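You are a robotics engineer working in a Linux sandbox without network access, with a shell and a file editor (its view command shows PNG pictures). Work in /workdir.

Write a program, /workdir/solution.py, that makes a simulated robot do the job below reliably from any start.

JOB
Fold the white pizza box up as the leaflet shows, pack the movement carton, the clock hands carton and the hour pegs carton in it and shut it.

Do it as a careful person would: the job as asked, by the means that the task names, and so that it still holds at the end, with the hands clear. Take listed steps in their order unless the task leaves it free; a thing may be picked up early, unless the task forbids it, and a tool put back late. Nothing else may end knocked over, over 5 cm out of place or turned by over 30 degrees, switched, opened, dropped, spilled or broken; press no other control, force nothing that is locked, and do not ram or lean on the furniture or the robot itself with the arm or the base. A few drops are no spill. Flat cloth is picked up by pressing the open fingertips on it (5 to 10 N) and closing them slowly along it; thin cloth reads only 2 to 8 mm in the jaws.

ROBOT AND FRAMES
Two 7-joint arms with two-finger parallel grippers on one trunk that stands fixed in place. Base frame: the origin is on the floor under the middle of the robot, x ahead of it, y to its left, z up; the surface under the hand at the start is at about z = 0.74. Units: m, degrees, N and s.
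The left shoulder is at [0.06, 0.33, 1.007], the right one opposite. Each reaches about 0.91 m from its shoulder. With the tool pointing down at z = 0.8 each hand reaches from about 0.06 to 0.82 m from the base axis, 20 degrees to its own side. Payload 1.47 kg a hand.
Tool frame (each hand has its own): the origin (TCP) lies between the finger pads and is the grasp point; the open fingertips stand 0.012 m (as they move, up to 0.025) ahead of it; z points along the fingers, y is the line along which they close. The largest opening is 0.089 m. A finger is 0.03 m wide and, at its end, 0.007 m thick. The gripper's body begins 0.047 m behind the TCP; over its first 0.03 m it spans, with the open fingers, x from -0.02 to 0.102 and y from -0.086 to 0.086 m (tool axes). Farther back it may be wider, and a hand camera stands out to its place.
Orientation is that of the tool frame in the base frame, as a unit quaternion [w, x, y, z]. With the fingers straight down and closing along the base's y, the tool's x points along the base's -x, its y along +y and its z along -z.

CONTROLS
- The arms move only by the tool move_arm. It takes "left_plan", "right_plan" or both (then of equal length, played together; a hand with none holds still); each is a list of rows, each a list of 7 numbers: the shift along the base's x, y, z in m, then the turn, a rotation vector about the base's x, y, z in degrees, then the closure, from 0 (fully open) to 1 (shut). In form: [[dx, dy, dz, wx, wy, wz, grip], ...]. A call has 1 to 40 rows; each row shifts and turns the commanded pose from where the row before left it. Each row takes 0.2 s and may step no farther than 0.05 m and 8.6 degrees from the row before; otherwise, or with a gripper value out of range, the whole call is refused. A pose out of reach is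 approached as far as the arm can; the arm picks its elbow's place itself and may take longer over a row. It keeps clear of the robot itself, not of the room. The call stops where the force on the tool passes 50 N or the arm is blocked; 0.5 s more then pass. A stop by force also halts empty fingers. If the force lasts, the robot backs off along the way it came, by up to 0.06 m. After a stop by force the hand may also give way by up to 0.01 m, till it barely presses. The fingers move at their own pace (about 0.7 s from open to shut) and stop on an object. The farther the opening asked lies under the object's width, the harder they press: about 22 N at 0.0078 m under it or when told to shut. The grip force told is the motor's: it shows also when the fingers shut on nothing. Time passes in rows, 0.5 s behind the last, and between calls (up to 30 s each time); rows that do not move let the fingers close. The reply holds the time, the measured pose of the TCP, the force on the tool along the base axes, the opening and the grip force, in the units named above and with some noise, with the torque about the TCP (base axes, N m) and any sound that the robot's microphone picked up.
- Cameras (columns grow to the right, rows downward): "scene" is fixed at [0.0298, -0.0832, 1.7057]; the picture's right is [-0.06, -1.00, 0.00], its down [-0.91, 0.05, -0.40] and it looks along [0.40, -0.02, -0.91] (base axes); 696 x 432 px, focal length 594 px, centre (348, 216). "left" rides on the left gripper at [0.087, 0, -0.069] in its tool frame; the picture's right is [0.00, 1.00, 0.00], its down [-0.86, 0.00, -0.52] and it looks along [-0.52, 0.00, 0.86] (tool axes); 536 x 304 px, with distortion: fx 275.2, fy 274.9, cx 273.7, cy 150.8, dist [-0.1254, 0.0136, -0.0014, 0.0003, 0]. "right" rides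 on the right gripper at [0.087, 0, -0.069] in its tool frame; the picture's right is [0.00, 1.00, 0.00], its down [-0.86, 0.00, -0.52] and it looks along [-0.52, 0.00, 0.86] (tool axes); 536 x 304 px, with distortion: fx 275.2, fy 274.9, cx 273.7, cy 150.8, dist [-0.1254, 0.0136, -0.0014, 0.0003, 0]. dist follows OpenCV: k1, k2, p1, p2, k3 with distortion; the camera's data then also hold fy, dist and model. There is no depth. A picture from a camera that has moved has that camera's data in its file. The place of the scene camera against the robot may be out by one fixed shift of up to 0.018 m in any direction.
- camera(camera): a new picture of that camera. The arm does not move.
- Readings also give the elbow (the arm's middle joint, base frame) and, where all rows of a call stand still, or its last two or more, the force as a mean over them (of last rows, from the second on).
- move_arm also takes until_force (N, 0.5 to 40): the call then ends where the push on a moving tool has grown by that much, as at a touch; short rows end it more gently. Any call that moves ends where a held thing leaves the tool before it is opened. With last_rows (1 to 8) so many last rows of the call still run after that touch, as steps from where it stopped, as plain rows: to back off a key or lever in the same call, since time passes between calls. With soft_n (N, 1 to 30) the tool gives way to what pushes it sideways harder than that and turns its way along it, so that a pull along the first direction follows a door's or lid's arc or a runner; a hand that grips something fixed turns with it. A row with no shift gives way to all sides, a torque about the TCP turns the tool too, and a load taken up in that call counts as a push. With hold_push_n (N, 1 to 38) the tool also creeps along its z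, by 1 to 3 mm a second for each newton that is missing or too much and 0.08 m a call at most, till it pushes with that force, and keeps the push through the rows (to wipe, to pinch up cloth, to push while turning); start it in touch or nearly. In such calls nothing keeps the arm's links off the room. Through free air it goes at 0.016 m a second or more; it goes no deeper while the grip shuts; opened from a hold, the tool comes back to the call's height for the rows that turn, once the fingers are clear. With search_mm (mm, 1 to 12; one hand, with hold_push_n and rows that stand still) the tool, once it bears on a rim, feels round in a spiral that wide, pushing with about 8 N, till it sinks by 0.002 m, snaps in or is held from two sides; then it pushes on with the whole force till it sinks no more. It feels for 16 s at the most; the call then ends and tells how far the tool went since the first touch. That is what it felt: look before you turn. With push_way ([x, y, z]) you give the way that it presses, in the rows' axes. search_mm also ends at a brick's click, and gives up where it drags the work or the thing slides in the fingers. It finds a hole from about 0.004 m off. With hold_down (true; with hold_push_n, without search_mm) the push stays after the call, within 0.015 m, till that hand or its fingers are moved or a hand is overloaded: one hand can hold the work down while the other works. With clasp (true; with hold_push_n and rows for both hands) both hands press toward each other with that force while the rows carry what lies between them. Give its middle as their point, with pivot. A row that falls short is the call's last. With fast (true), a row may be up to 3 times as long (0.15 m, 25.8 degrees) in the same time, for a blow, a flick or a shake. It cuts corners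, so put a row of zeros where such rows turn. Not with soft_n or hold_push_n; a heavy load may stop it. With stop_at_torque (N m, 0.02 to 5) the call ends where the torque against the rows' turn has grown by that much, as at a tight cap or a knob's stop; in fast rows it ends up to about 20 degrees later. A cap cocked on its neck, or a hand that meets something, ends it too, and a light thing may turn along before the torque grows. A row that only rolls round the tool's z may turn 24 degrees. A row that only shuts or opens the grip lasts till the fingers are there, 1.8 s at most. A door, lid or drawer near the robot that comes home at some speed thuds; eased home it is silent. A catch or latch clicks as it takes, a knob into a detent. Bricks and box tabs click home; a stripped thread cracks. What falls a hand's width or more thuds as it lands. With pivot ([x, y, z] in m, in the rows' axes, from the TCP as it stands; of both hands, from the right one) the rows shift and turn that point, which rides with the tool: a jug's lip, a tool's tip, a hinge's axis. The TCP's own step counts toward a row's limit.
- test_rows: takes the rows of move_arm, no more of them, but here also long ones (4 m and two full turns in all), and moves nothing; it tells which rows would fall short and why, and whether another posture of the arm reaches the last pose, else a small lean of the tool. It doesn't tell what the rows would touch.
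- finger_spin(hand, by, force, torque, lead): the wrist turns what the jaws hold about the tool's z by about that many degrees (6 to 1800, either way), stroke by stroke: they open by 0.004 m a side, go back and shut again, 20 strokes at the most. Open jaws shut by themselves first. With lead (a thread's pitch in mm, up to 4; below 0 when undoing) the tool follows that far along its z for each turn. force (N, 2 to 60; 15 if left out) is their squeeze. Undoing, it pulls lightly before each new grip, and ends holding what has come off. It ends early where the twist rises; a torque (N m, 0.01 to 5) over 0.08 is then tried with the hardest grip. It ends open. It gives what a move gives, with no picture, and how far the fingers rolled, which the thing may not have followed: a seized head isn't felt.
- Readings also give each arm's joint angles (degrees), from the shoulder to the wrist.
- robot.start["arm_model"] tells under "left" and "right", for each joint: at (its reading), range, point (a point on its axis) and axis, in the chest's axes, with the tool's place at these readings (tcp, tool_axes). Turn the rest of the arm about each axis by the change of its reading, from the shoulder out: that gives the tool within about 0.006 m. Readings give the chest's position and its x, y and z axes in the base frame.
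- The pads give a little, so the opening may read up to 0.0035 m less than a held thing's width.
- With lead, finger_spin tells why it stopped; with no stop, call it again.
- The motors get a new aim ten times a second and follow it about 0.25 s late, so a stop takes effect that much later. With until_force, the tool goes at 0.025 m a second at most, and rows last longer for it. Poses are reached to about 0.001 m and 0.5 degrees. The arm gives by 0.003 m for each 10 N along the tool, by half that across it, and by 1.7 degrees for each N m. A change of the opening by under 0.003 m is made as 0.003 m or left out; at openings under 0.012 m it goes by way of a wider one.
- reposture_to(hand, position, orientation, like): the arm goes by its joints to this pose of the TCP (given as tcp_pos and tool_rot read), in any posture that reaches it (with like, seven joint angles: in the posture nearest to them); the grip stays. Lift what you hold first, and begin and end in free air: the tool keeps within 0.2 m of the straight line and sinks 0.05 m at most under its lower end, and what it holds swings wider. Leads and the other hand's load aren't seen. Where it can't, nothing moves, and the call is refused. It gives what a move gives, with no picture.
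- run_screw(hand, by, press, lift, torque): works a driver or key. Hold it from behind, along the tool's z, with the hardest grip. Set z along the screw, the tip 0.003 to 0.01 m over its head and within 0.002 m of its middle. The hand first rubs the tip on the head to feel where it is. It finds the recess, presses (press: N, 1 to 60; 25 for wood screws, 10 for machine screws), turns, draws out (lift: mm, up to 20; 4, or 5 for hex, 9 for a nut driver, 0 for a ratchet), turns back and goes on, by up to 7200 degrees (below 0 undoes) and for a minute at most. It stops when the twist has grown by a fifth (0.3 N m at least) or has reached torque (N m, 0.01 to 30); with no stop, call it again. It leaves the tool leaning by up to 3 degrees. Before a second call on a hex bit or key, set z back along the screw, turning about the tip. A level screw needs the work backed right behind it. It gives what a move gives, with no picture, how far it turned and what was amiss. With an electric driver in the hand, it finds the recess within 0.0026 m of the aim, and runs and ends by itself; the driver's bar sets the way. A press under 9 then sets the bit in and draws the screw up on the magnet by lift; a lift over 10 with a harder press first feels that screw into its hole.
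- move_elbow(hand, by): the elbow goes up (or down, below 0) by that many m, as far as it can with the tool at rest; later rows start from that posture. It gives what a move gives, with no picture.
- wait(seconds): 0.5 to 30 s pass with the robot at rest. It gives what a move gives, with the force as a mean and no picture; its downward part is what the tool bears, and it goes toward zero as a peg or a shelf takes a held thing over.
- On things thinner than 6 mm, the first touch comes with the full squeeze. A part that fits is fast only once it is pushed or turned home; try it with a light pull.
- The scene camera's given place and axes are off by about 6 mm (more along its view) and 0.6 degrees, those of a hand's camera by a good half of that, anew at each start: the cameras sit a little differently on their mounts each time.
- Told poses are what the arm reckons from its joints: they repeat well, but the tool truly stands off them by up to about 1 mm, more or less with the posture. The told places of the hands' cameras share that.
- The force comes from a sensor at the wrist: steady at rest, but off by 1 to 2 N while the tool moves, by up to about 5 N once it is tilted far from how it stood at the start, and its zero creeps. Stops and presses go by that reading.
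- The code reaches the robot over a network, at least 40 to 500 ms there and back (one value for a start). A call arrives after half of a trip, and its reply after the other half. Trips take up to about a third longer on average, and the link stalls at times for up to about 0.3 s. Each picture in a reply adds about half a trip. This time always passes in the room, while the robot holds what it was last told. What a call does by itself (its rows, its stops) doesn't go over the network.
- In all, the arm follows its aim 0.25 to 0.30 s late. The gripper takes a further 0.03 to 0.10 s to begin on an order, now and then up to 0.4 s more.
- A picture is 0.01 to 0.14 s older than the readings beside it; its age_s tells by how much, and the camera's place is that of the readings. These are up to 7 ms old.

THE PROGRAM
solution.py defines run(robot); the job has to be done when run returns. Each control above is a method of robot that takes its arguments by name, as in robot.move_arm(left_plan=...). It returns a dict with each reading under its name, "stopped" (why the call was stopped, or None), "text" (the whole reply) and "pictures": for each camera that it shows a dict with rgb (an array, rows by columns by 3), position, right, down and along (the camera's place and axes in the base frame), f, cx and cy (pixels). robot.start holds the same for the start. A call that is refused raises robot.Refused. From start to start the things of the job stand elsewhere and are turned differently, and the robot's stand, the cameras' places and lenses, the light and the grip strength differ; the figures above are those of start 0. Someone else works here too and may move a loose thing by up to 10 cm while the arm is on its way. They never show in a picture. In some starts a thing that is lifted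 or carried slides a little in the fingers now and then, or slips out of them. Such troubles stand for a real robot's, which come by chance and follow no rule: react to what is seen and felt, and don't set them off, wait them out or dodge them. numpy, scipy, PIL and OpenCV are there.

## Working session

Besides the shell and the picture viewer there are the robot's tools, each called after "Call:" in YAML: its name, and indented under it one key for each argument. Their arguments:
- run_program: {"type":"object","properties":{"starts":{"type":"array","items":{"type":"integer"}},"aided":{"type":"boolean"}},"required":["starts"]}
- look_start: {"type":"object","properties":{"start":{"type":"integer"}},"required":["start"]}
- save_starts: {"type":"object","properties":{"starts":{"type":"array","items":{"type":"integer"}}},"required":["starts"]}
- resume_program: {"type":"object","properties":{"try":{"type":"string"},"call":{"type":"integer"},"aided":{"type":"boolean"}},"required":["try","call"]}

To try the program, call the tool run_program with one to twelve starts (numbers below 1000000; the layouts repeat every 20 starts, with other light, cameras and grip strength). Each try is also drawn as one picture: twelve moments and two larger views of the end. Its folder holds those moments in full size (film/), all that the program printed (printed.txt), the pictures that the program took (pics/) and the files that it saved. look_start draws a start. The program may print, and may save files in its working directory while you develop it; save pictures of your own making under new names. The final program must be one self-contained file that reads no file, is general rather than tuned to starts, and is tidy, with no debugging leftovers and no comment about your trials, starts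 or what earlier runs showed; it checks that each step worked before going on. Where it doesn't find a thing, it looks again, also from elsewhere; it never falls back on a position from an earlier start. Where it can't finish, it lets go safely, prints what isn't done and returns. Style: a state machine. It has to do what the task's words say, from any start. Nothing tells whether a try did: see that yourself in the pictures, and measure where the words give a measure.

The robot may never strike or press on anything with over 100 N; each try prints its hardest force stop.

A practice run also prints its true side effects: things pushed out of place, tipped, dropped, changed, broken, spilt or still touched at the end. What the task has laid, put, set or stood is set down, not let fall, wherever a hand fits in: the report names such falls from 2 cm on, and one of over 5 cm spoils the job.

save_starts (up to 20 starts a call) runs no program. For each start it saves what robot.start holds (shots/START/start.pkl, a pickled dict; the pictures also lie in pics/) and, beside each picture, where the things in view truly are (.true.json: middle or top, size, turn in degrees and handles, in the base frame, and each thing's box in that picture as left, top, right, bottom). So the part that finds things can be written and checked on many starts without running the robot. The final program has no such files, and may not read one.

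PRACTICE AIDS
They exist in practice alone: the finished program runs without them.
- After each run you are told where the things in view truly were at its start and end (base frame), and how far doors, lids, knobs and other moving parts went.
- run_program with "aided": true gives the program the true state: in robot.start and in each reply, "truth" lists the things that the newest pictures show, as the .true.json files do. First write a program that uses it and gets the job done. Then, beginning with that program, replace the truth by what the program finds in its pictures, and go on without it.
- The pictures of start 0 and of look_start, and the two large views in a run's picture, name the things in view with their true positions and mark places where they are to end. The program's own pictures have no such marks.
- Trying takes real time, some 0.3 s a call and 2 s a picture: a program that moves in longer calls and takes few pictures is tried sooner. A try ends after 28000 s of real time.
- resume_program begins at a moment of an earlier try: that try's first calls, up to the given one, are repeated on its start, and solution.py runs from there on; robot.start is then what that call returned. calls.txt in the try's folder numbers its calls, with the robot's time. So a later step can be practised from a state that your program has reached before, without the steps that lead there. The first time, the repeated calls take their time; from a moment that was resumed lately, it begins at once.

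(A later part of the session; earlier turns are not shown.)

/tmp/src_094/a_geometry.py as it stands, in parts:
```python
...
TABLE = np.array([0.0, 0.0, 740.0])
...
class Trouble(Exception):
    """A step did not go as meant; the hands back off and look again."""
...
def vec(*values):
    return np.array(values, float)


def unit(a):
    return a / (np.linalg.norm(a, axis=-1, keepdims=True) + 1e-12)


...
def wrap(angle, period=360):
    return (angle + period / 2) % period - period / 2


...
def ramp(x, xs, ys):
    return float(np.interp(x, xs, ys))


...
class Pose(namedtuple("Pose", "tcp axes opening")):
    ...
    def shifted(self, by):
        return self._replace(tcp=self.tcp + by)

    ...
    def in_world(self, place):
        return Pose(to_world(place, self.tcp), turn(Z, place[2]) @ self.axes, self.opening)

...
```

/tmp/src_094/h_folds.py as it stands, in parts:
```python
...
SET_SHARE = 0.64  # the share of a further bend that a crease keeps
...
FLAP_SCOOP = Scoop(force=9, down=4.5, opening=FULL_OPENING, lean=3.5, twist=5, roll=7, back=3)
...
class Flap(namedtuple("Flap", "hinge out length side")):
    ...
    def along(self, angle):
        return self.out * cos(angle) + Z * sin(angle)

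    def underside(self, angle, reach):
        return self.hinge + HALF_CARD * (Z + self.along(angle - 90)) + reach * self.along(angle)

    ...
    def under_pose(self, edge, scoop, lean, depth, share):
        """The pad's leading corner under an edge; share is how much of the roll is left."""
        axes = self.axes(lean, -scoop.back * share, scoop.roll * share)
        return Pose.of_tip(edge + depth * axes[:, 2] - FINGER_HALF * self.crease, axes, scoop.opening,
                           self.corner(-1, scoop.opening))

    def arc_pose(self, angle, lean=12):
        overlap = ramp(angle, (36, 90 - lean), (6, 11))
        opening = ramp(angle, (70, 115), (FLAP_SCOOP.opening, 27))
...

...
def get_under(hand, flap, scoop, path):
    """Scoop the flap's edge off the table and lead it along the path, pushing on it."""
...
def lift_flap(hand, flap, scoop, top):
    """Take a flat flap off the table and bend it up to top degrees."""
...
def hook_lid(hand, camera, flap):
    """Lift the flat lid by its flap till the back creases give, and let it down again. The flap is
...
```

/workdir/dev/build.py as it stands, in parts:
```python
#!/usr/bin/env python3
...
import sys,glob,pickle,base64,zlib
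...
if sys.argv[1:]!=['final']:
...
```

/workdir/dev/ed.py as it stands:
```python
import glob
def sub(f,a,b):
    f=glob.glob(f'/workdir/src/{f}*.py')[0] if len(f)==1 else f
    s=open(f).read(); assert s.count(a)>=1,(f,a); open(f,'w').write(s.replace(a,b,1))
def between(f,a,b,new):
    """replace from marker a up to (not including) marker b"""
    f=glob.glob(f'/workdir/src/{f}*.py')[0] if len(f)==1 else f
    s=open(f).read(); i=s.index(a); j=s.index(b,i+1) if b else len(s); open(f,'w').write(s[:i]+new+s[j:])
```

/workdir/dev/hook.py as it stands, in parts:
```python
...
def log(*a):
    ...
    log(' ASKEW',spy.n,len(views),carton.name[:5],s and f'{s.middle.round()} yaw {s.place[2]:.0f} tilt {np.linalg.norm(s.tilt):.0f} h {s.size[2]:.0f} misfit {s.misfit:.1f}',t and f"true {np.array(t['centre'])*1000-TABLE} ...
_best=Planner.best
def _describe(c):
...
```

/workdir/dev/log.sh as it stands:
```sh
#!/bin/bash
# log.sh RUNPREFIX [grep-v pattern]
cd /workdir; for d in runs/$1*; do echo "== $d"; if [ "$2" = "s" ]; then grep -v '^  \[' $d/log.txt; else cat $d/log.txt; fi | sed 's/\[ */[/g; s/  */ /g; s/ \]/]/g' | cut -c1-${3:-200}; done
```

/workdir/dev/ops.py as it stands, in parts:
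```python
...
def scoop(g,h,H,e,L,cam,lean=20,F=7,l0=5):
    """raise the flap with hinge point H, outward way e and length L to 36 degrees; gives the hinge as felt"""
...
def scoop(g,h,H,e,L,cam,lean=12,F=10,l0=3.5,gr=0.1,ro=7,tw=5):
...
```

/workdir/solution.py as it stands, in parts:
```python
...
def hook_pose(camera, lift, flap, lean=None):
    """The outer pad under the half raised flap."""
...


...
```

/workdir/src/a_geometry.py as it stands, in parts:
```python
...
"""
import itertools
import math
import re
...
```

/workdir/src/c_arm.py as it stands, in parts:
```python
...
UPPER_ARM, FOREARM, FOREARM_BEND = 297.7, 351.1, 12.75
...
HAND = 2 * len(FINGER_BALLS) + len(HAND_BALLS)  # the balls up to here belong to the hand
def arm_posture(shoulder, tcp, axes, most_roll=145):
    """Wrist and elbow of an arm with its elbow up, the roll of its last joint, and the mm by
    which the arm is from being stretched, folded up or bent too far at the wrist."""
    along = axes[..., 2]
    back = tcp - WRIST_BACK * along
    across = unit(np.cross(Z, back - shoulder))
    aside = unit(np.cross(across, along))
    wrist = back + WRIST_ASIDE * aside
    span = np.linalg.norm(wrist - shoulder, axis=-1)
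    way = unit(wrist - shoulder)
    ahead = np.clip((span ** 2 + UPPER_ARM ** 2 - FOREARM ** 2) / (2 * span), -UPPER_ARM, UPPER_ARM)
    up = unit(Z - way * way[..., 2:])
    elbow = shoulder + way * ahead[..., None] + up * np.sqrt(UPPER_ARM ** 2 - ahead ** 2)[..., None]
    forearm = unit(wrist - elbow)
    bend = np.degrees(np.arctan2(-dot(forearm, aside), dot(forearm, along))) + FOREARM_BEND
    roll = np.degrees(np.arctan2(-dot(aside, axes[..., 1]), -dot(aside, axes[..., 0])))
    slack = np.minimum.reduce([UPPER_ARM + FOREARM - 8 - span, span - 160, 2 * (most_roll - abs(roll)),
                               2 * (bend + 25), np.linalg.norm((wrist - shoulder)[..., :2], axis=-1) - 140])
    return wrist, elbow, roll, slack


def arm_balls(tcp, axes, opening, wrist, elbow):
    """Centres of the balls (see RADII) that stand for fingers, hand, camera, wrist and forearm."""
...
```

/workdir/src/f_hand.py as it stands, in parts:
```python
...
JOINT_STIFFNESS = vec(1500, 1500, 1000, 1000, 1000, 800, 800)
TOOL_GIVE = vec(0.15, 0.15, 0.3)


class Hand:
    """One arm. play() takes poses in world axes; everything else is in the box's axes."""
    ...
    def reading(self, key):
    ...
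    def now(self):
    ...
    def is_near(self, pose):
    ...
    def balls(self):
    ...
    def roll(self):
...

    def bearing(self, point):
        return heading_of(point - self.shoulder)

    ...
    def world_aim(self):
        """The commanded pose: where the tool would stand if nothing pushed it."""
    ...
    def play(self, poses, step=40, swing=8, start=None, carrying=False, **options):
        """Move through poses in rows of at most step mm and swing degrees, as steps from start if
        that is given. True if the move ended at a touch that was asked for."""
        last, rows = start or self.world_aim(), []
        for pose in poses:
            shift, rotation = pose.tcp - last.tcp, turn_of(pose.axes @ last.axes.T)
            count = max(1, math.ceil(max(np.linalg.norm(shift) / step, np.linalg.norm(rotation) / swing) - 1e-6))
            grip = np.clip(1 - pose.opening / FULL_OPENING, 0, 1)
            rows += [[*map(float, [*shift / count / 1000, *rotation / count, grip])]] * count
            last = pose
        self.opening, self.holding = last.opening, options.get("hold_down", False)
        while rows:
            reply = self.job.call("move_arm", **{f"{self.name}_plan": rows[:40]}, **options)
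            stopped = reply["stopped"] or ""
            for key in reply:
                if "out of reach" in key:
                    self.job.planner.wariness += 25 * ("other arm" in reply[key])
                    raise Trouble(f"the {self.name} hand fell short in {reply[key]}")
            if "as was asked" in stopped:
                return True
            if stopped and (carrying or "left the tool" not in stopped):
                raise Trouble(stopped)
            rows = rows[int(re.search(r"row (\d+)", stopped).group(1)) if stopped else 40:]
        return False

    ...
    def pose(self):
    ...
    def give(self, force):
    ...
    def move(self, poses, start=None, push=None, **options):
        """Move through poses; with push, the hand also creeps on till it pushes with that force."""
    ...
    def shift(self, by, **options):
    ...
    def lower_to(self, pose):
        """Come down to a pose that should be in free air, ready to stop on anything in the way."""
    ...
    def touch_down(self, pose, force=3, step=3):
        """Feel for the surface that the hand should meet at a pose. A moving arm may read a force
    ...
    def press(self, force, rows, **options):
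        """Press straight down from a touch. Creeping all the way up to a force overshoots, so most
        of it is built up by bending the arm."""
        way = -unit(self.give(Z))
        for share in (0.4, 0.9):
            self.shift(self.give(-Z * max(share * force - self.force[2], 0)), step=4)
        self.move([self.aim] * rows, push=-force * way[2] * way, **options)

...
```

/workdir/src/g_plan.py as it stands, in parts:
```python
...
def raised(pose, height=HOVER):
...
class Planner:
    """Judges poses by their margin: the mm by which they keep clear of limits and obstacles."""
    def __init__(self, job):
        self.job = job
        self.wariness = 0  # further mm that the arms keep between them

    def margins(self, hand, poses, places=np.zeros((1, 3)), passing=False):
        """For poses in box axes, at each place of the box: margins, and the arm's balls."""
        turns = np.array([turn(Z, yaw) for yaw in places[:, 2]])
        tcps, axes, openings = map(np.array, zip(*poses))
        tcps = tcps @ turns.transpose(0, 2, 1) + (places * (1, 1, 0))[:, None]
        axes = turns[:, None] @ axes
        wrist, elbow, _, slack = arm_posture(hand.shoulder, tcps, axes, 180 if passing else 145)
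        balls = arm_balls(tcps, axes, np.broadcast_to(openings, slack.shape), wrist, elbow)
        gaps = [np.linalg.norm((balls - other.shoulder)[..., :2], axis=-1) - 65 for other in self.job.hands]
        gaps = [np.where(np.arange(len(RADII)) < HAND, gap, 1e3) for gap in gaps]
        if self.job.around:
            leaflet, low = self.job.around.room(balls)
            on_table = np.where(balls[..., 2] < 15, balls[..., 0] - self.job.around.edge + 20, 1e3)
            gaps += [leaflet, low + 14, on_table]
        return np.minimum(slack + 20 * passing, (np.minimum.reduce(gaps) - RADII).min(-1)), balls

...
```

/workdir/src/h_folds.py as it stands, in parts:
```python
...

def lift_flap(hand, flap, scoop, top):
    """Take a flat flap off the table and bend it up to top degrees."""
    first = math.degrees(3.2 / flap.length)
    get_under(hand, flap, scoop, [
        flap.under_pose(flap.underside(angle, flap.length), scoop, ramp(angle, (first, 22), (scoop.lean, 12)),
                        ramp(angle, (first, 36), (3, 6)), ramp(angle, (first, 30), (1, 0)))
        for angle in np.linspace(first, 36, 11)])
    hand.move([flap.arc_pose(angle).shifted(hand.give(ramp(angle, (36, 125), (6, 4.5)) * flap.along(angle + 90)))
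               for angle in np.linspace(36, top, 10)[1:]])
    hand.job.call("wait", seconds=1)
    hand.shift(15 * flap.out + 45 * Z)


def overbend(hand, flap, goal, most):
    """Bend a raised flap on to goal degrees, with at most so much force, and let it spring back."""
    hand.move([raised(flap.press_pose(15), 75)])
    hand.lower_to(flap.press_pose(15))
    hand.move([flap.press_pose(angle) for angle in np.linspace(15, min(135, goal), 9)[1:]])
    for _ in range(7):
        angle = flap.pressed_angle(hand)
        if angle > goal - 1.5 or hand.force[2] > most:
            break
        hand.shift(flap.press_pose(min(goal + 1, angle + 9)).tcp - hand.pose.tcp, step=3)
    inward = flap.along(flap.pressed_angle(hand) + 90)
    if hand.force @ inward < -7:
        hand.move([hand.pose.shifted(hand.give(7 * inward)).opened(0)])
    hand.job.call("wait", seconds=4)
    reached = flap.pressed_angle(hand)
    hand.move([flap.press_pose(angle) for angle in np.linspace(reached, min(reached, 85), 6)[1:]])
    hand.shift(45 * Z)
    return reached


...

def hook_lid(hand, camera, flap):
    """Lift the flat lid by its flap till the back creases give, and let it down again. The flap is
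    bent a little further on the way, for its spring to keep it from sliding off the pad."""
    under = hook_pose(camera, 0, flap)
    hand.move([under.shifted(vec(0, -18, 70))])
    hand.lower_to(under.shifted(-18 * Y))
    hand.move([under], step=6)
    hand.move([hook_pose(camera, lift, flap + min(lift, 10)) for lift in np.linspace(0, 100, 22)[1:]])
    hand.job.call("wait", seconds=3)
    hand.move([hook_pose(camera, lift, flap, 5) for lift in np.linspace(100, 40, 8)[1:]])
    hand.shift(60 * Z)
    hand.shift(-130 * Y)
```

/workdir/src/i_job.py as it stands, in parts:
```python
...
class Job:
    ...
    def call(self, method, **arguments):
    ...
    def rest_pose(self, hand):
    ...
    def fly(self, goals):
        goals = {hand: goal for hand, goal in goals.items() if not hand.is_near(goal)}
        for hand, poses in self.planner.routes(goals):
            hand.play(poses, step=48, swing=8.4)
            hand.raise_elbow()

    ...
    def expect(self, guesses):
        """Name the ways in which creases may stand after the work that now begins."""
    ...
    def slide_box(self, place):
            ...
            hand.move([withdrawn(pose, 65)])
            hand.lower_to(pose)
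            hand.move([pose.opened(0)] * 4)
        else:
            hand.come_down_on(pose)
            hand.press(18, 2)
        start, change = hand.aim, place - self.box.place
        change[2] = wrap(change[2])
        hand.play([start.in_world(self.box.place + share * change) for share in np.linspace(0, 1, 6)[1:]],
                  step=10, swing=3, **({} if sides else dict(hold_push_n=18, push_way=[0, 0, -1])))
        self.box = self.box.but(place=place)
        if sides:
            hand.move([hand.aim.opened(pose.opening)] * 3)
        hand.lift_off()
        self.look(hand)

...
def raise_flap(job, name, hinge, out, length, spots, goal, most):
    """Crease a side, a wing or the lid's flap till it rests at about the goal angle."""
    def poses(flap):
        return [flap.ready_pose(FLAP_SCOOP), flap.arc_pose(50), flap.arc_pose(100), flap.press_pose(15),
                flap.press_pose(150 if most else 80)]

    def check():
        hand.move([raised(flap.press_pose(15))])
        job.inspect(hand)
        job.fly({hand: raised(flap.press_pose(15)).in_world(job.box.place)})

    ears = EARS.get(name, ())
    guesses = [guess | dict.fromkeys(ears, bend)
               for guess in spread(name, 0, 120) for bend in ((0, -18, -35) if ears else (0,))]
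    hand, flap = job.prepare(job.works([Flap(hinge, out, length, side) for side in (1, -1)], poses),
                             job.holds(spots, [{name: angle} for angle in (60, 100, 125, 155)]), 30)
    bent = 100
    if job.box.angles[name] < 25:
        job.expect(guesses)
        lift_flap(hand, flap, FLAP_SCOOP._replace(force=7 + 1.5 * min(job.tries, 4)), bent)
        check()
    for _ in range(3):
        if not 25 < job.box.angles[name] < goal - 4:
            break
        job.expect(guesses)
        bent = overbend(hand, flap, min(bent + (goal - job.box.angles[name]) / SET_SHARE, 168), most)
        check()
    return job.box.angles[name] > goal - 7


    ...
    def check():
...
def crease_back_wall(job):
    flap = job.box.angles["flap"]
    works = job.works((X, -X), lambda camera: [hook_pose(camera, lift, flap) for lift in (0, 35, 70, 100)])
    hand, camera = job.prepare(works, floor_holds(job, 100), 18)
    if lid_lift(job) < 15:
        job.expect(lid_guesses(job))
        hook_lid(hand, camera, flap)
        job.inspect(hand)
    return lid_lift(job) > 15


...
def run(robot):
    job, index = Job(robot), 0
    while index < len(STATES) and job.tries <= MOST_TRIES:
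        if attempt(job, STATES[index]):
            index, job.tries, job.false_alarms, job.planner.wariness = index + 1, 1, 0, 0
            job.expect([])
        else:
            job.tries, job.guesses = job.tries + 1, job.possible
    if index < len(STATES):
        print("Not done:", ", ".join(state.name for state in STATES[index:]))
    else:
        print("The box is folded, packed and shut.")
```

```bash
cd /workdir/dev; cat plan.py | head -60; cat mock.py | head -30
```

```text
# offline planner test on layouts built from the saved truth
import sys,glob,pickle,json,time
for f in sorted(glob.glob('/workdir/src/*.py')): exec(open(f).read())
np.set_printoptions(precision=0,suppress=True,linewidth=200)
class Stop(Exception): pass
class R: pass
def describe(c):
    if c is None: return '-'
    p=c.poses[-1]; z=p.axes[:,2]
    return f"{c.hand.name[0]} cam{math.degrees(math.atan2(p.axes[1,0],p.axes[0,0])):.0f} lean{math.degrees(math.acos(min(1,-z[2]))):.0f}@{math.degrees(math.atan2(-z[1],-z[0])):.0f} {p.tip().round()[:2]}"
EDGES=json.load(open('/workdir/dev/edges.json'))
def layout(n):
    r=R(); r.start=pickle.load(open(f'/workdir/shots/{n}/start.pkl','rb')); job=Job(r); T={}
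    for f in glob.glob(f'/workdir/shots/{n}/pics/*.true.json'):
        for t in json.load(open(f))['things']: T[t['name']]=t
    x,y,yaw=json.load(open('/workdir/dev/poses.json'))[str(n)]; job.box=Box((x*1000,y*1000,yaw))
    a=job.around=Surroundings.__new__(Surroundings); L=T.get('box folding leaflet',dict(centre=[(EDGES[str(n)]+390+96)/1000,y-0.04,0],yaw=-95)); ly=L['yaw']+90
    a.leaflet=vec(*(vec(*L['centre'])*1000-96.5*heading(ly))[:2],ly); a.edge=EDGES[str(n)]
    outs=[to_world((*(vec(*t['centre'])*1000)[:2],t['yaw']),rectangle(-t['size'][0]*500-4,t['size'][0]*500+4,t['size'][1]*500+4)) for k,t in T.items() if 'size' in t and 'centre' in t and 'pizza' not in k and 'leaflet' not in k]
    a.free=CELL*(cv2.distanceTransform(1-stencil(outs,MAP_POINTS.shape[:2]),cv2.DIST_L2,5)-0.5)
    for c in CARTONS:
        if c.name not in T: print('missing',c.name)
        if c.name in T: t=T[c.name]; job.cartons[c.name]=Sighting(vec(*(vec(*t['centre'])*1000)[:2],t['yaw']),12,c.size,0)
    return job
AFTER={1:{'near side':90},2:{'far side':90},3:{'near front ear':90},4:{'far front ear':90},5:{'near back ear':90},6:{'far back ear':90},7:strip_guesses()[1],8:{'near wing':95},9:{'far wing':95},10:{'flap':53},14:{'back wall':34}}
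def arrange(self,works,holds,*a,**k):
    t=time.time(); p=self.planner.best(works,holds,*a,**k); self.last=p; self.moved=p.place is not self.box.place; self.dt=time.time()-t
    self.box=self.box.but(place=p.place); raise Stop
Job.arrange=arrange
if __name__=='__main__':
  verbose='-v' in sys.argv
  for n in [int(a) for a in sys.argv[1:] if a!='-v'] or range(20):
    job=layout(n); job.tries=1; line=f'{n:2d} e{job.around.edge:.0f} {job.box.place}'; tt=0
    for i,s in enumerate(STATES[1:],1):
        try: s.step(job,*s.arguments)
        except Stop: pass
        except AttributeError: line+=' ?'; continue
        p=job.last; tt=max(tt,job.dt)
        line+=f" {p.place if job.moved else ''}{p.work.hand.name[0] if p.work else '-'}{p.margin:.0f}"
        if verbose: print(s.name,f'{p.margin:.0f}',p.place,describe(p.work),'|',describe(p.hold),f'{job.dt:.1f}s')
        job.box=job.box.but(AFTER.get(i,{}))
        if 'pack' in s.name: job.packed.append(p.work.detail.carton.name); line+=p.work.detail.carton.name[0]+str(int(p.work.detail.width))
    print(line,f'{tt:.1f}s',flush=True)
# kinematic mock: runs the whole state machine without physics or pictures
exec(open('/workdir/dev/plan.py').read().split("def arrange(")[0])
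class Mock:
    class Refused(Exception): pass
    def __init__(s,start): s.start=start; s.r={k:v for k,v in start.items() if k.startswith(('left','right'))}; s.r['stopped']=None; s.rows=0; s.calls=0
    def wait(s,seconds): s.rows+=seconds*5; return dict(s.r,stopped=None)
    def move_arm(s,**k):
        r=s.r; r['stopped']=None; s.calls+=1; s.rows+=3
        fr=[f.name for f in traceback.extract_stack()]
        for h in('left','right'):
            for row in k.get(h+'_plan',[]):
                assert np.linalg.norm(row[:3])<=0.05 and np.linalg.norm(row[3:6])<=8.6 and 0<=row[6]<=1,(row,fr); s.rows+=1
                r[h+'_tcp_pos']=vec(*r[h+'_tcp_pos'])+row[:3]
                R=turn_by(vec(*row[3:6]))@Rotation.from_quat(np.roll(r[h+'_tool_rot'],-1)).as_matrix(); r[h+'_tool_rot']=np.roll(Rotation.from_matrix(R).as_quat(),1)
                r[h+'_width']=(1-row[6])*0.0888; r[h+'_grasp_force']=10
                z=(r[h+'_tcp_pos']*1000-TABLE+R[:,2]*finger_reach(r[h+'_width']*1000))[2]
                if 'until_force' in k and 'lower_to' not in fr and 'turn_ear_in' not in fr and z<(51 if 'lock_strip' in fr else 3): r['stopped']='as was asked'; break
                w=arm_posture(vec(60,330 if h=='left' else -330,267),r[h+'_tcp_pos']*1000-TABLE,R)
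                if w[3]<(-30 if 'fly' in fr else 0) and s.calls>3: WARN[f'{h} {fr[-6:-4]}']=round(min(w[3],WARN.get(f'{h} {fr[-6:-4]}',0)))
        return dict(r)
import traceback
def joints(self):
    w,e,_,_=arm_posture(self.shoulder,*self.now[:2]); P=np.array([self.shoulder]*3+[e,e,w,w]); return P,np.tile(np.eye(3),(3,1))[:7]
Hand.joints=joints; Hand.view=lambda self:None
def wrapstep(name,after):
    f=globals()[name]
    def g(hand,*a,**k):
        try: r=f(hand,*a,**k)
        except Trouble as t:
            if 'slipped' not in str(t): raise
```

```bash
cd /workdir/dev; export OMP_NUM_THREADS=1 OPENBLAS_NUM_THREADS=1; (python3 plan.py > /tmp/plan_old.txt &  sleep 5; python3 - <<'E'
from ed import *
sub('c','''    slack = np.minimum.reduce([UPPER_ARM + FOREARM - 8 - span, span - 160, 2 * (most_roll - abs(roll)),
                               2 * (bend + 25), np.linalg.norm((wrist - shoulder)[..., :2], axis=-1) - 140])
''','''    slack = np.minimum.reduce([UPPER_ARM + FOREARM - 8 - span, span - 160, 2 * (most_roll - abs(roll)),
                               np.interp(bend, (-90, -25, 4, 14, 90), (-130, -4, 4, 24, 180)),
                               np.linalg.norm((wrist - shoulder)[..., :2], axis=-1) - 140])
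''')
sub('c','''    which the arm is from being stretched, folded up or bent too far at the wrist."""''','''    which the arm is from being stretched, folded up or so straight at the wrist that it may flip."""''')
E
python3 plan.py > /tmp/plan_new.txt; wait); paste -d'\n' /tmp/plan_old.txt /tmp/plan_new.txt | sed 's/\[[^]]*\]/*/g' | cut -c1-150
```

```text
 0 e194 * r24 *r24 l24 l23 *r24 *r24 *l18 *r19 r19 r24 l24m58 l24c32 r24h42 r22 *r20 ? 5.0s
 0 e194 * r24 *r22 l24 l21 *r24 *r24 *l18 *r19 r19 r24 l24m58 l24c32 r24h42 r22 *r20 ? 5.0s
 1 e234 * l24 *r24 l24 l22 *r24 *r24 *l18 *r19 r19 r24 l24m58 l24c32 r24h42 r8 *r19 ? 5.0s
 1 e234 * l24 *r24 l24 l22 *r24 *r24 *l18 *r19 r19 r24 l24m58 l24c32 r24h42 r8 *r19 ? 5.0s
 2 e298 * r24 r24 l24 *l24 r16 r24 *l6 *r24 r24 r24 l24m58 l24c32 r24h42 r22 *r18 ? 4.4s
 2 e298 * r24 r24 l24 *l24 r16 r24 *l6 *r24 r24 r24 l24m58 l24c32 r24h42 r22 *r18 ? 4.4s
 3 e202 * l24 *r24 l24 l20 *r24 *r24 l13 *r20 r20 r24 l24m58 l24c32 r24h42 r9 *r19 ? 3.6s
 3 e202 * l24 *r24 l24 l20 *r24 *r24 l13 *r20 r20 r24 l24m58 l24c32 r24h42 r9 *r19 ? 3.6s
 4 e202 * l24 *r24 l24 l9 *r23 *r24 *l18 *r22 r22 r24 l24m58 l24c32 r24h42 r22 *r19 ? 4.6s
 4 e202 * l24 *r24 l24 l9 *r23 *r24 *l18 *r22 r22 r24 l24m58 l24c32 r24h42 r22 *r19 ? 4.8s
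 5 e234 * l24 r13 l24 r8 *r24 *r23 *l18 *r23 *r24 r24 l24m58 l24c32 r24h42 r15 *r24 ? 5.3s
 5 e234 * l24 r13 l24 r8 *r24 *r23 *l18 *r23 *r24 r24 l24m58 l24c32 r24h42 r15 *r24 ? 5.1s
 6 e346 * l24 r24 l24 *l24 r24 r24 l13 r24 r24 r24 l24m58 l24c32 l24h42 r24 r24 ? 0.7s
 6 e346 * l24 r24 l24 *l24 r24 r24 l13 r24 r24 r24 l24m58 l24c32 l24h42 r24 r24 ? 0.7s
 7 e246 * l24 r20 l24 l24 *r24 *r24 l18 *r24 *r24 r24 l24m58 l24c32 l24h42 r24 r24 ? 1.7s
 7 e246 * l24 r20 l24 l24 *r24 *r24 l18 *r24 *r24 r24 l24m58 l24c32 l24h42 r24 r24 ? 1.7s
 8 e278 * l24 *r24 l24 *l24 *r24 r24 l18 r24 r24 r24 l24m58 l24c32 l24h42 r24 r24 ? 1.0s
 8 e278 * l24 *r24 l24 *l24 *r24 r24 l18 r24 r24 r24 l24m58 l24c32 l24h42 r24 r24 ? 1.0s
 9 e342 * l24 r24 l24 *l24 r23 r24 l18 *r24 r22 r24 l24m58 l24c32 r24h42 r17 *r24 ? 5.2s
 9 e342 * l24 r24 l24 *l24 r23 r24 l18 *r24 r22 r24 l24m58 l24c32 r24h42 r17 *r24 ? 5.4s
10 e210 * l24 l8 l24 *l24 *r23 *r24 *l18 *r23 r23 r24 l24m58 l24c32 r24h42 *r22 *r20 ? 5.3s
10 e210 * l24 l8 l24 *l24 *r23 *r24 *l18 *r23 r23 r24 l24m58 l24c32 r24h42 *r22 *r20 ? 5.2s
11 e186 * l23 *r24 l24 *l19 *r16 r24 *l18 *r19 r19 r24 l24m58 l24c32 r24h42 r9 *r18 ? 5.0s
11 e186 * l23 *r24 l24 *l19 *r16 r24 *l18 *r19 r19 r24 l24m58 l24c32 r24h42 r9 *r18 ? 5.4s
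12 e234 * l24 r24 l24 l9 *r24 *r24 *l18 *r19 r19 r24 l24m58 l24c32 r24h42 r8 *r19 ? 5.2s
12 e234 * l24 r24 l24 l9 *r24 *r24 *l18 *r19 r19 r24 l24m58 l24c32 r24h42 r8 *r19 ? 5.1s
13 e298 * r24 r14 l23 *l18 *r24 r24 *l18 *r24 r24 r24 l24m58 l24c32 r24h42 r22 *r18 ? 5.0s
13 e298 * r24 r14 l23 *l18 *r24 r24 *l18 *r24 r24 r24 l24m58 l24c32 r24h42 r22 *r18 ? 4.8s
14 e262 * r24 *r24 l24 *l20 *r24 r24 *l18 *r24 r24 r24 l24m58 l24c32 r24h42 r15 *r24 ? 5.0s
14 e262 * r24 *r24 l24 *l20 *r24 r24 *l18 *r24 r24 r24 l24m58 l24c32 r24h42 r15 *r24 ? 4.9s
15 e250 * l24 r13 l24 *l24 *r24 r18 l18 *r24 r24 r24 l24m58 l24c32 l24h42 r24 r24 ? 1.8s
15 e250 * l24 r13 l24 *l24 *r24 r18 l18 *r24 r24 r24 l24m58 l24c32 l24h42 r24 r24 ? 1.8s
16 e286 * l24 r22 l24 *l22 *r24 r24 *l18 *r24 r24 r24 l24m58 l24c32 r24h42 r21 *r19 ? 4.8s
16 e286 * l24 r22 l24 *l22 *r24 r24 *l18 *r24 r24 r24 l24m58 l24c32 r24h42 r21 *r19 ? 4.7s
17 e238 * r24 *r24 l24 l23 *r24 *r24 *l18 *r22 r15 r24 l24m58 l24c32 r24h42 r16 *r24 ? 5.0s
17 e238 * r24 *r24 l24 l23 *r24 *r24 *l18 *r22 r15 r24 l24m58 l24c32 r24h42 r16 *r24 ? 5.0s
18 e246 * l24 r13 l24 l13 *r21 *r24 l18 *r24 *r24 r24 l24m58 l24c32 l24h42 r24 r24 ? 2.1s
18 e246 * l24 r13 l24 l13 *r21 *r24 l18 *r24 *r24 r24 l24m58 l24c32 l24h42 r24 r24 ? 2.1s
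19 e290 * r24 *r24 l24 *l24 r21 r24 *l18 *r24 r22 r24 l24m58 l24c32 r24h42 *r22 *r19 ? 4.2s
19 e290 * r24 *r24 l24 *l24 r21 r24 *l18 *r24 r22 r24 l24m58 l24c32 r24h42 *r22 *r19 ? 4.2s
```

```bash
cd /workdir/dev; python3 - <<'E'
from ed import *
# holding force capped by the arm's bend
sub('f','''TOOL_GIVE = vec(0.15, 0.15, 0.3)
''','''TOOL_GIVE = vec(0.15, 0.15, 0.3)
MOST_BEND = 29  # an arm that gives by much more than this counts as blocked
''')
sub('f','''        way = -unit(self.give(Z))
''','''        way, force = -unit(self.give(Z)), min(force, MOST_BEND / np.linalg.norm(self.give(Z)))
''')
# poses that failed are shunned
sub('f','''            for key in reply:
                if "out of reach" in key:
                    self.job.planner.wariness += 25 * ("other arm" in reply[key])
                    raise Trouble(f"the {self.name} hand fell short in {reply[key]}")
''','''            short = "".join(reply[key] for key in reply if "out of reach" in key)
            if short or "blocked" in stopped:
                self.job.planner.shun(self, last, "other arm" in short)
                raise Trouble(f"the {self.name} hand fell short in {short}" if short else stopped)
''')
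sub('g','''        self.job = job
        self.wariness = 0  # further mm that the arms keep between them
''','''        self.job = job
        self.wariness = 0  # further mm that the arms keep between them
        self.shunned = []

    def shun(self, hand, pose, met_other_arm):
        """Keep plans away from a pose in world axes that the hand did not get to."""
        self.shunned.append((hand, arm_balls(*pose, pose.tcp, pose.tcp)[:HAND]))
        self.wariness += 25 * met_other_arm
''')
sub('g','''        return np.minimum(slack + 20 * passing,''','''        for failed in (failed for owner, failed in self.shunned if owner is hand and not passing):
            slack = np.minimum(slack, np.linalg.norm(balls[..., :HAND, :] - failed, axis=-1).max(-1) / 2 - 10)
        return np.minimum(slack + 20 * passing,''')
sub('i','''            index, job.tries, job.false_alarms, job.planner.wariness = index + 1, 1, 0, 0
''','''            index, job.tries, job.false_alarms, job.planner = index + 1, 1, 0, Planner(job)
''')
# flipped wrist
sub('f','''    def bearing(self, point):''','''    def unflip(self, pose):
        """If the wrist has flipped over, draw the hand back and take the arm by its joints to a pose
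        in the posture that plans take it to have."""
        if abs(self.reading("joint angles")[4]) < 110:
            return
        with contextlib.suppress(Trouble):
            high = raised(self.world_aim(), 230)
            self.play([high, high.shifted(X * min(0, 330 - high.tcp[0]))])
        self.job.call("reposture_to", hand=self.name, position=((pose.tcp + TABLE) / 1000).tolist(),
                      orientation=np.roll(Rotation.from_matrix(pose.axes).as_quat(), 1).tolist(), like=REST_POSTURE)

    def bearing(self, point):''')
sub('f','''MOST_BEND = ''','''REST_POSTURE = [-32, -20, 0, 130, 0, 45, 0]
MOST_BEND = ''')
sub('a','import itertools\n','import contextlib\nimport itertools\n')
sub('i','''        goals = {hand: goal for hand, goal in goals.items() if not hand.is_near(goal)}
''','''        goals = {hand: goal for hand, goal in goals.items() if not hand.is_near(goal)}
        for hand in goals:
            hand.unflip(self.rest_pose(hand))
''')
# flat slide as before
sub('i','''        hand.play([start.in_world(self.box.place + share * change) for share in np.linspace(0, 1, 6)[1:]],
                  step=10, swing=3, **({} if sides else dict(hold_push_n=18, push_way=[0, 0, -1])))
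''','''        path = [start.in_world(self.box.place + share * change) for share in np.linspace(0, 1, 6)[1:]]
        hand.play(path, step=10, swing=3)
''')
# flaps
between('h','def lift_flap(','def overbend','''def lift_flap(hand, flap, scoop, start, top):
    """Take a flap that rests at a small angle off the table and bend it up to top degrees."""
    if start < 11:
        first = math.degrees(3.2 / flap.length)
        get_under(hand, flap, scoop, [
            flap.under_pose(flap.underside(angle, flap.length), scoop, ramp(angle, (first, 22), (scoop.lean, 12)),
                            ramp(angle, (first, 36), (3, 6)), ramp(angle, (first, 30), (1, 0)))
            for angle in np.linspace(first, 36, 11)])
    else:
        outside = flap.arc_pose(11).shifted(9 * flap.out)
        hand.move([outside.shifted(62 * Z)])
        hand.lower_to(outside.shifted(5 * Z))
        hand.touch_down(outside, force=2, step=2)
        hand.move([flap.arc_pose(angle).shifted(hand.give(ramp(angle, (11, 36), (3, 6)) * flap.along(angle + 90)))
                   for angle in np.linspace(11, 36, 8)], step=3)
    hand.move([flap.arc_pose(angle).shifted(hand.give(ramp(angle, (36, 125), (6, 4.5)) * flap.along(angle + 90)))
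               for angle in np.linspace(36, top, 10)[1:]])
    hand.job.call("wait", seconds=1)
    hand.shift(15 * flap.out + 45 * Z)


''')
sub('i','''    bent = 100
    if job.box.angles[name] < 25:
        job.expect(guesses)
        lift_flap(hand, flap, FLAP_SCOOP._replace(force=7 + 1.5 * min(job.tries, 4)), bent)
        check()
''','''    bent = min(100, 50 + goal)
    if job.box.angles[name] < 25:
        job.expect(guesses)
        lift_flap(hand, flap, FLAP_SCOOP._replace(force=7 + 1.5 * min(job.tries, 4)), job.box.angles[name], bent)
        check()
    bent = np.clip(bent, *(job.box.angles[name] / SET_SHARE + vec(6, 34)))
''')
sub('h','def hook_lid(hand, camera, flap):','def hook_lid(hand, camera, flap, further):')
sub('h','''flap + min(lift, 10)) for lift''','''flap + further * min(lift / 10, 1)) for lift''')
sub('i','''hook_lid(hand, camera, flap)''','''hook_lid(hand, camera, flap, min(10 * job.tries, 30))''')
E
cd ..; awk 'length>120{print FILENAME":"FNR": "length}' src/*.py; python3 dev/build.py resume=095_start80:3 last=4 tries=4
```

```text
resume 095_start80 call 158 time 309.0 ['158 309.0 s move_arm\n']
```

Call:
resume_program:
  try: "095_start80"
  call: 160
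  aided: true

```text
start 80: the program ran to its end; ended at 449 s after 59 calls; force stops 0; side effects: none; picture: runs/099_start80/film.png
truly, at the start (base frame, m): white pizza box middle [0.423, -0.136, 0.741], turned -174.0 degrees; movement carton middle [0.559, 0.179, 0.763], turned 100.0 degrees; white pizza box inside top [0.423, -0.138, 0.743], turned -174.0 degrees; clock hands carton middle [0.475, 0.163, 0.76], turned 100.0 degrees; hour pegs carton middle [0.401, 0.15, 0.761], turned 100.0 degrees; white pizza box back wall middle [0.436, -0.252, 0.741], turned to -0.0 degrees (shut 90.0, open 0.0); white pizza box left side middle [0.543, -0.123, 0.741], turned to 0.0 degrees (shut 90.0, open 0.0); box folding leaflet middle [0.672, -0.198, 0.873], turned -84.0 degrees; white pizza box front wall middle [0.41, -0.021, 0.741], turned to -0.0 degrees (shut 90.0, open 0.0); white pizza box right side middle [0.303, -0.15, 0.741], turned to 0.0 degrees (shut 90.0, open 0.0); white pizza box left back ear middle [0.556, -0.238, 0.741], turned to 0.0 degrees (shut 90.0, open 0.0); white pizza box wall top middle [0.407, 0.007, 0.741], turned to -0.0 degrees (shut 90.0, open 0.0); white pizza box right back ear middle [0.316, -0.265, 0.741], turned to 0.0 degrees (shut 90.0, open 0.0); white pizza box left front ear middle [0.53, -0.006, 0.741], turned to -0.0 degrees (shut 90.0, open 0.0); white pizza box inner wall middle [0.404, 0.034, 0.741], turned to 0.0 degrees (shut 90.0, open 0.0); white pizza box right front ear middle [0.29, -0.033, 0.741], turned to -0.0 degrees (shut 90.0, open 0.0)
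truly, at the end (base frame, m): white pizza box middle [0.363, -0.143, 0.742], turned -173.0 degrees; movement carton middle [0.559, 0.179, 0.763], turned 100.0 degrees; white pizza box inside top [0.364, -0.145, 0.743], turned -173.0 degrees; clock hands carton middle [0.475, 0.163, 0.76], turned 100.0 degrees; hour pegs carton middle [0.401, 0.15, 0.761], turned 100.0 degrees; white pizza box left front ear middle [0.424, -0.044, 0.771], turned to 84.1 degrees (shut 90.0, open 0.0); white pizza box right back ear middle [0.267, -0.27, 0.763], turned to -20.6 degrees (shut 90.0, open 0.0); white pizza box right side middle [0.262, -0.156, 0.765], turned to 76.5 degrees (shut 90.0, open 0.0); white pizza box back wall middle [0.378, -0.259, 0.742], turned to -0.0 degrees (shut 90.0, open 0.0); white pizza box front wall middle [0.349, -0.028, 0.742], turned to 0.0 degrees (shut 90.0, open 0.0); white pizza box wall top middle [0.346, 0.0, 0.742], turned to -0.0 degrees (shut 90.0, open 0.0); white pizza box left side middle [0.464, -0.131, 0.766], turned to 78.8 degrees (shut 90.0, open 0.0); white pizza box inner wall middle [0.342, 0.027, 0.742], turned to -0.0 degrees (shut 90.0, open 0.0); white pizza box right front ear middle [0.279, -0.065, 0.772], turned to 90.5 degrees (shut 90.0, open 0.0); white pizza box left back ear middle [0.484, -0.244, 0.764], turned to -12.2 degrees (shut 90.0, open 0.0); white pizza box lid middle [0.391, -0.369, 0.741], turned to -0.0 degrees (shut 90.0, open 0.0)
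truly, parts that move: white pizza box back wall turns from 90 (shut) to 0 (open) degrees: -0 at the start, -0 to -0 on the way, -0 at the end; white pizza box left side turns from 90 (shut) to 0 (open) degrees: 0 at the start, 0 to 85.8 on the way, 78.8 at the end; white pizza box front wall turns from 90 (shut) to 0 (open) degrees: -0 at the start, -0 to -0 on the way, 0 at the end; white pizza box right side turns from 90 (shut) to 0 (open) degrees: 0 at the start, 0 to 88.1 on the way, 76.5 at the end; white pizza box left back ear turns from 90 (shut) to 0 (open) degrees: 0 at the start, -12.2 to 0 on the way, -12.2 at the end; white pizza box wall top turns from 90 (shut) to 0 (open) degrees: -0 at the start, -0 to -0 on the way, -0 at the end; white pizza box right back ear turns from 90 (shut) to 0 (open) degrees: 0 at the start, -20.6 to 0 on the way, -20.6 at the end; white pizza box left front ear turns from 90 (shut) to 0 (open) degrees: -0 at the start, -12.2 to 147.5 on the way, 84.1 at the end
turn in the near front ear: the left hand fell short in row 2 (row 2: the arm would meet the robot's body; short by 0.003 m and 6.0 degrees)
turn in the near front ear: the left hand fell short in row 14 (row 14: the arm would meet the other arm; short by 0.009 m and 0.0 degrees)
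The box is folded, packed and shut.
```

```bash
cd /workdir; dev/log.sh 099 x 190 | grep -v "come_down\|press \|lower_to\|touch_down" | head -40; head -20 runs/099_start80/calls.txt | tr '\n' ';'
```

```text
== runs/099_start80
STATE 3 turn in the near front ear try 1 call 158 t 0 15:40:05
 PLAN margin 24 box [365.3 -140.3 7.1] work left cam0 lean0@-180 [-65. 63. 23.] hold right cam-0 lean12@-90 [40. -50. 4.] 0.0s
 [159] 320 fly l[-124.3 98.1 125.2] F[-0. -0.2 0.1] w0 left hand out of reach, approached as far as the arm can=row 2 (row 2: the arm would meet the robot's body; short by 0.003 m and 6.0 de
PRINT turn in the near front ear: the left hand fell short in row 2 (row 2: the arm would meet the robot's body; short by 0.003 m and 6.0 degrees)
FAILED turn in the near front ear
STATE 3 turn in the near front ear try 2 call 159 t 320 15:40:07
 PLAN margin 24 box [365.3 -140.3 7.1] work left cam180 lean0@-180 [-65. 63. 23.] hold right cam-0 lean12@-90 [40. -50. 4.] 0.0s
 [161] 328 raise_elbow left elbow off 162 left hand out of reach, approached as far as the arm can=row 1
 LOOK 163 seen 0.79 moved [-1.2 -1.1 -0.1] err 0.0 2.2 -0.00 
 LOOK 170 seen 0.90 moved [0.4 -0.2 -0.] err 0.4 2.0 -0.03 ffe -22/-12 fbe -22/-12
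 [171] 343 turn_ear_in l[-145.5 99.5 62.5] F[-0.2 -0.2 0.3] w0
 [173] 352 turn_ear_in l[-58.9 76.2 23.6] F[0.3 0.6 0.5] w0 left hand out of reach, approached as far as the arm can=row 14 (row 14: the arm would meet the other arm; short by 0.009 m and 0.
PRINT turn in the near front ear: the left hand fell short in row 14 (row 14: the arm would meet the other arm; short by 0.009 m and 0.0 degrees)
 [174] 354 retreat l[-59. 75.9 124.7] F[-0.2 -0.2 0.3] w0
 [175] 356 lift_off r[36.6 -75.6 124.7] F[-0.7 0.2 -0.6] w0
FAILED turn in the near front ear
STATE 3 turn in the near front ear try 3 call 175 t 356 15:40:46
 PLAN margin 17 box [364.4 -141.7 6.9] work left cam-90 lean0@-180 [-68. 61. 23.] hold right cam30 lean24@-60 [40. -50. 6.] 0.1s
 [176] 359 unflip l[-58.5 76.2 230.3] F[-0.3 -0.2 0.1] w0
 [177] 364 unflip
 LOOK 181 seen 0.67 lead 12 moved [-0.1 0.1 0.] err 0.3 2.1 -0.01 ffe -22/-12 fbe -22/-12 ns 77/78 nfe 68/65
 LOOK 188 seen 0.96 moved [0.4 0.1 0.] err 0.6 2.0 0.01 
 [189] 390 turn_ear_in l[-97.7 125.7 62.3] F[-0. -0.2 0.2] w0
 [191] 398 turn_ear_in l[-74.6 56.1 23.5] F[0.6 0.4 0.2] w0
 [192] 401 turn_ear_in l[-74.8 56.3 23.4] F[0.3 0.1 0.6] w0 r[40.7 -52.4 3.4] F[0.4 0.5 19.] w0
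 [193] 403 turn_ear_in l[-68.7 117.5 74.5] F[-0.4 0. 0.] w0
 [194] 404 fold_ear l[-82.7 125.3 125.6] F[0. 0.1 0.2] w0
 LOOK 195 seen 0.96 lead 12 moved [-0. -0.3 0.1] err 0.7 1.8 0.10 ns 75/76 nfe 93/90
 [196] 408 lift_off r[63.9 -95.6 124.2] F[-0.6 0.7 -0.3] w0
 DONE 196
STATE 4 turn in the far front ear try 1 call 196 t 408 15:41:43
 PLAN margin 24 box [364.7 -141.7 7.] work left cam-90 lean0@-180 [68. 61. 23.] hold right cam-30 lean12@-120 [-40. -50. 4.] 0.1s
 [198] 413 raise_elbow right elbow off 17 right hand out of reach, approached as far as the arm can=row 1
 [200] 417 raise_elbow left elbow off 1 left hand out of reach, approached as far as the arm can=row 1
 LOOK 202 seen 0.82 moved [-1.5 0.1 -0.1] err -0.9 1.9 -0.04 
 LOOK 209 seen 0.86 moved [-0.7 0.1 -0.] err -1.4 1.6 -0.10 
 [210] 429 turn_ear_in l[144.6 104.1 62.8] F[-0.3 -0.2 0.6] w0
 [212] 439 turn_ear_in l[68.2 61.8 22.8] F[-0.7 0.4 0.8] w0
 [213] 442 turn_ear_in l[68.3 61.8 22.7] F[-0.8 0.5 0.3] w0 r[-39.8 -51.1 3.] F[-1. -2.1 17.4] w0
1 1.7 s move_arm;2 3.4 s move_arm;3 4.7 s move_elbow;4 4.9 s camera;5 5.1 s camera;6 6.9 s move_arm;7 8.6 s move_arm;8 9.8 s move_elbow;9 10.0 s camera;10 10.2 s camera;11 12.0 s move_arm;12 13.7 s move_arm;13 13.8 s camera;14 14.1 s camera;15 21.8 s move_arm;16 30.1 s move_arm;17 30.3 s camera;18 30.5 s camera;19 34.3 s move_arm;20 38.0 s move_arm;
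```

```bash
cd /workdir/dev; python3 - <<'E'
from ed import *
sub('f','''        if abs(self.reading("joint angles")[4]) < 110:
            return
''','''        if abs(wrap(self.roll() - arm_posture(self.shoulder, *self.now[:2])[2])) < 85:
            return
''')
sub('hook.py','''_best=Planner.best''','''_unflip=Hand.unflip
def _uf(self,pose):
    d=wrap(self.roll()-arm_posture(self.shoulder,*self.now[:2])[2])
    if abs(d)>35: log(f' ROLLOFF {self.name} {d:.0f}',self.reading('joint angles').round())
    return _unflip(self,pose)
Hand.unflip=_uf
_best=Planner.best''')
E
cd ..; python3 dev/build.py resume=095_start89:14 tries=5
```

```text
resume 095_start89 call 468 time 971.9 ['468 972.2 s camera\n']
```

Call:
resume_program:
  try: "095_start89"
  call: 468
  aided: true

```text
start 89: the program ran to its end; ended at 1206 s after 101 calls; force stops 0; side effects: none; picture: runs/100_start89/film.png
truly, at the start (base frame, m): white pizza box middle [0.546, -0.247, 0.741], turned 152.0 degrees; movement carton middle [0.65, 0.045, 0.763], turned 78.0 degrees; white pizza box inside top [0.545, -0.249, 0.743], turned 152.0 degrees; clock hands carton middle [0.567, 0.063, 0.76], turned 78.0 degrees; hour pegs carton middle [0.494, 0.078, 0.761], turned 78.0 degrees; white pizza box right back ear middle [0.384, -0.292, 0.741], turned to 0.0 degrees (shut 90.0, open 0.0); white pizza box right side middle [0.439, -0.19, 0.741], turned to 0.0 degrees (shut 90.0, open 0.0); white pizza box back wall middle [0.491, -0.35, 0.741], turned to -0.0 degrees (shut 90.0, open 0.0); order goods board middle [0.572, 0.062, 0.746], turned 78.0 degrees; white pizza box right lid wing middle [0.339, -0.398, 0.741], turned to 0.0 degrees (shut 90.0, open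 0.0); white pizza box right front ear middle [0.495, -0.087, 0.741], turned to -0.0 degrees (shut 90.0, open 0.0); white pizza box lid middle [0.438, -0.447, 0.741], turned to -0.0 degrees (shut 90.0, open 0.0); white pizza box front wall middle [0.601, -0.145, 0.741], turned to -0.0 degrees (shut 90.0, open 0.0); green cloth middle [0.632, 0.33, 0.757], its own corners [[0.591, 0.444, 0.741], [0.62, 0.353, 0.74], [0.748, 0.233, 0.741], [0.567, 0.293, 0.741]], 25% lying open; white pizza box wall top middle [0.614, -0.121, 0.741], turned to -0.0 degrees (shut 90.0, open 0.0); white pizza box left back ear middle [0.597, -0.407, 0.741], turned to 0.0 degrees (shut 90.0, open 0.0)
truly, at the end (base frame, m): white pizza box middle [0.481, -0.175, 0.741], turned -172.0 degrees; movement carton middle [0.505, -0.137, 0.754], turned -173.0 degrees; white pizza box inside top [0.481, -0.176, 0.743], turned -172.0 degrees; clock hands carton middle [0.426, -0.187, 0.751], turned -82.0 degrees; hour pegs carton middle [0.516, -0.211, 0.752], turned 7.0 degrees; white pizza box wall top middle [0.469, -0.087, 0.791], turned to 89.9 degrees (shut 90.0, open 0.0); white pizza box front wall middle [0.469, -0.083, 0.766], turned to 89.4 degrees (shut 90.0, open 0.0); white pizza box inner wall middle [0.47, -0.091, 0.766], turned to 89.3 degrees (shut 90.0, open 0.0); white pizza box right front ear middle [0.402, -0.096, 0.766], turned to 89.6 degrees (shut 90.0, open 0.0); white pizza box right side middle [0.385, -0.187, 0.766], turned to 89.4 degrees (shut 90.0, open 0.0); white pizza box left side middle [0.577, -0.162, 0.766], turned to 89.2 degrees (shut 90.0, open 0.0); white pizza box lid flap middle [0.522, -0.49, 0.778], turned to 69.4 degrees (shut 90.0, open 0.0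); white pizza box right back ear middle [0.424, -0.274, 0.766], turned to 84.1 degrees (shut 90.0, open 0.0); order goods board middle [0.572, 0.062, 0.746], turned 78.0 degrees; white pizza box left back ear middle [0.561, -0.255, 0.766], turned to 86.1 degrees (shut 90.0, open 0.0); white pizza box back wall middle [0.496, -0.29, 0.742], turned to 0.4 degrees (shut 90.0, open 0.0)
truly, parts that move: white pizza box right back ear turns from 90 (shut) to 0 (open) degrees: 0 at the start, -27.8 to 147.3 on the way, 84.1 at the end; white pizza box right side turns from 90 (shut) to 0 (open) degrees: 0 at the start, 0 to 146 on the way, 89.4 at the end; white pizza box back wall turns from 90 (shut) to 0 (open) degrees: -0 at the start, -0.4 to 0.7 on the way, 0.4 at the end; white pizza box right lid wing turns from 90 (shut) to 0 (open) degrees: 0 at the start, 0 to 164.1 on the way, 96 at the end; white pizza box right front ear turns from 90 (shut) to 0 (open) degrees: -0 at the start, -27.8 to 149.2 on the way, 89.6 at the end; white pizza box lid turns from 90 (shut) to 0 (open) degrees: -0 at the start, -0 to 4.3 on the way, 4.3 at the end; white pizza box front wall turns from 90 (shut) to 0 (open) degrees: -0 at the start, -0 to 90.6 on the way, 89.4 at the end; white pizza box wall top turns from 90 (shut) to 0 (open) degrees: -0 at the start, -0 to 94.9 on the way, 89.9 at the end
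Not done: crease the back wall, shut the lid, take the hands away
```

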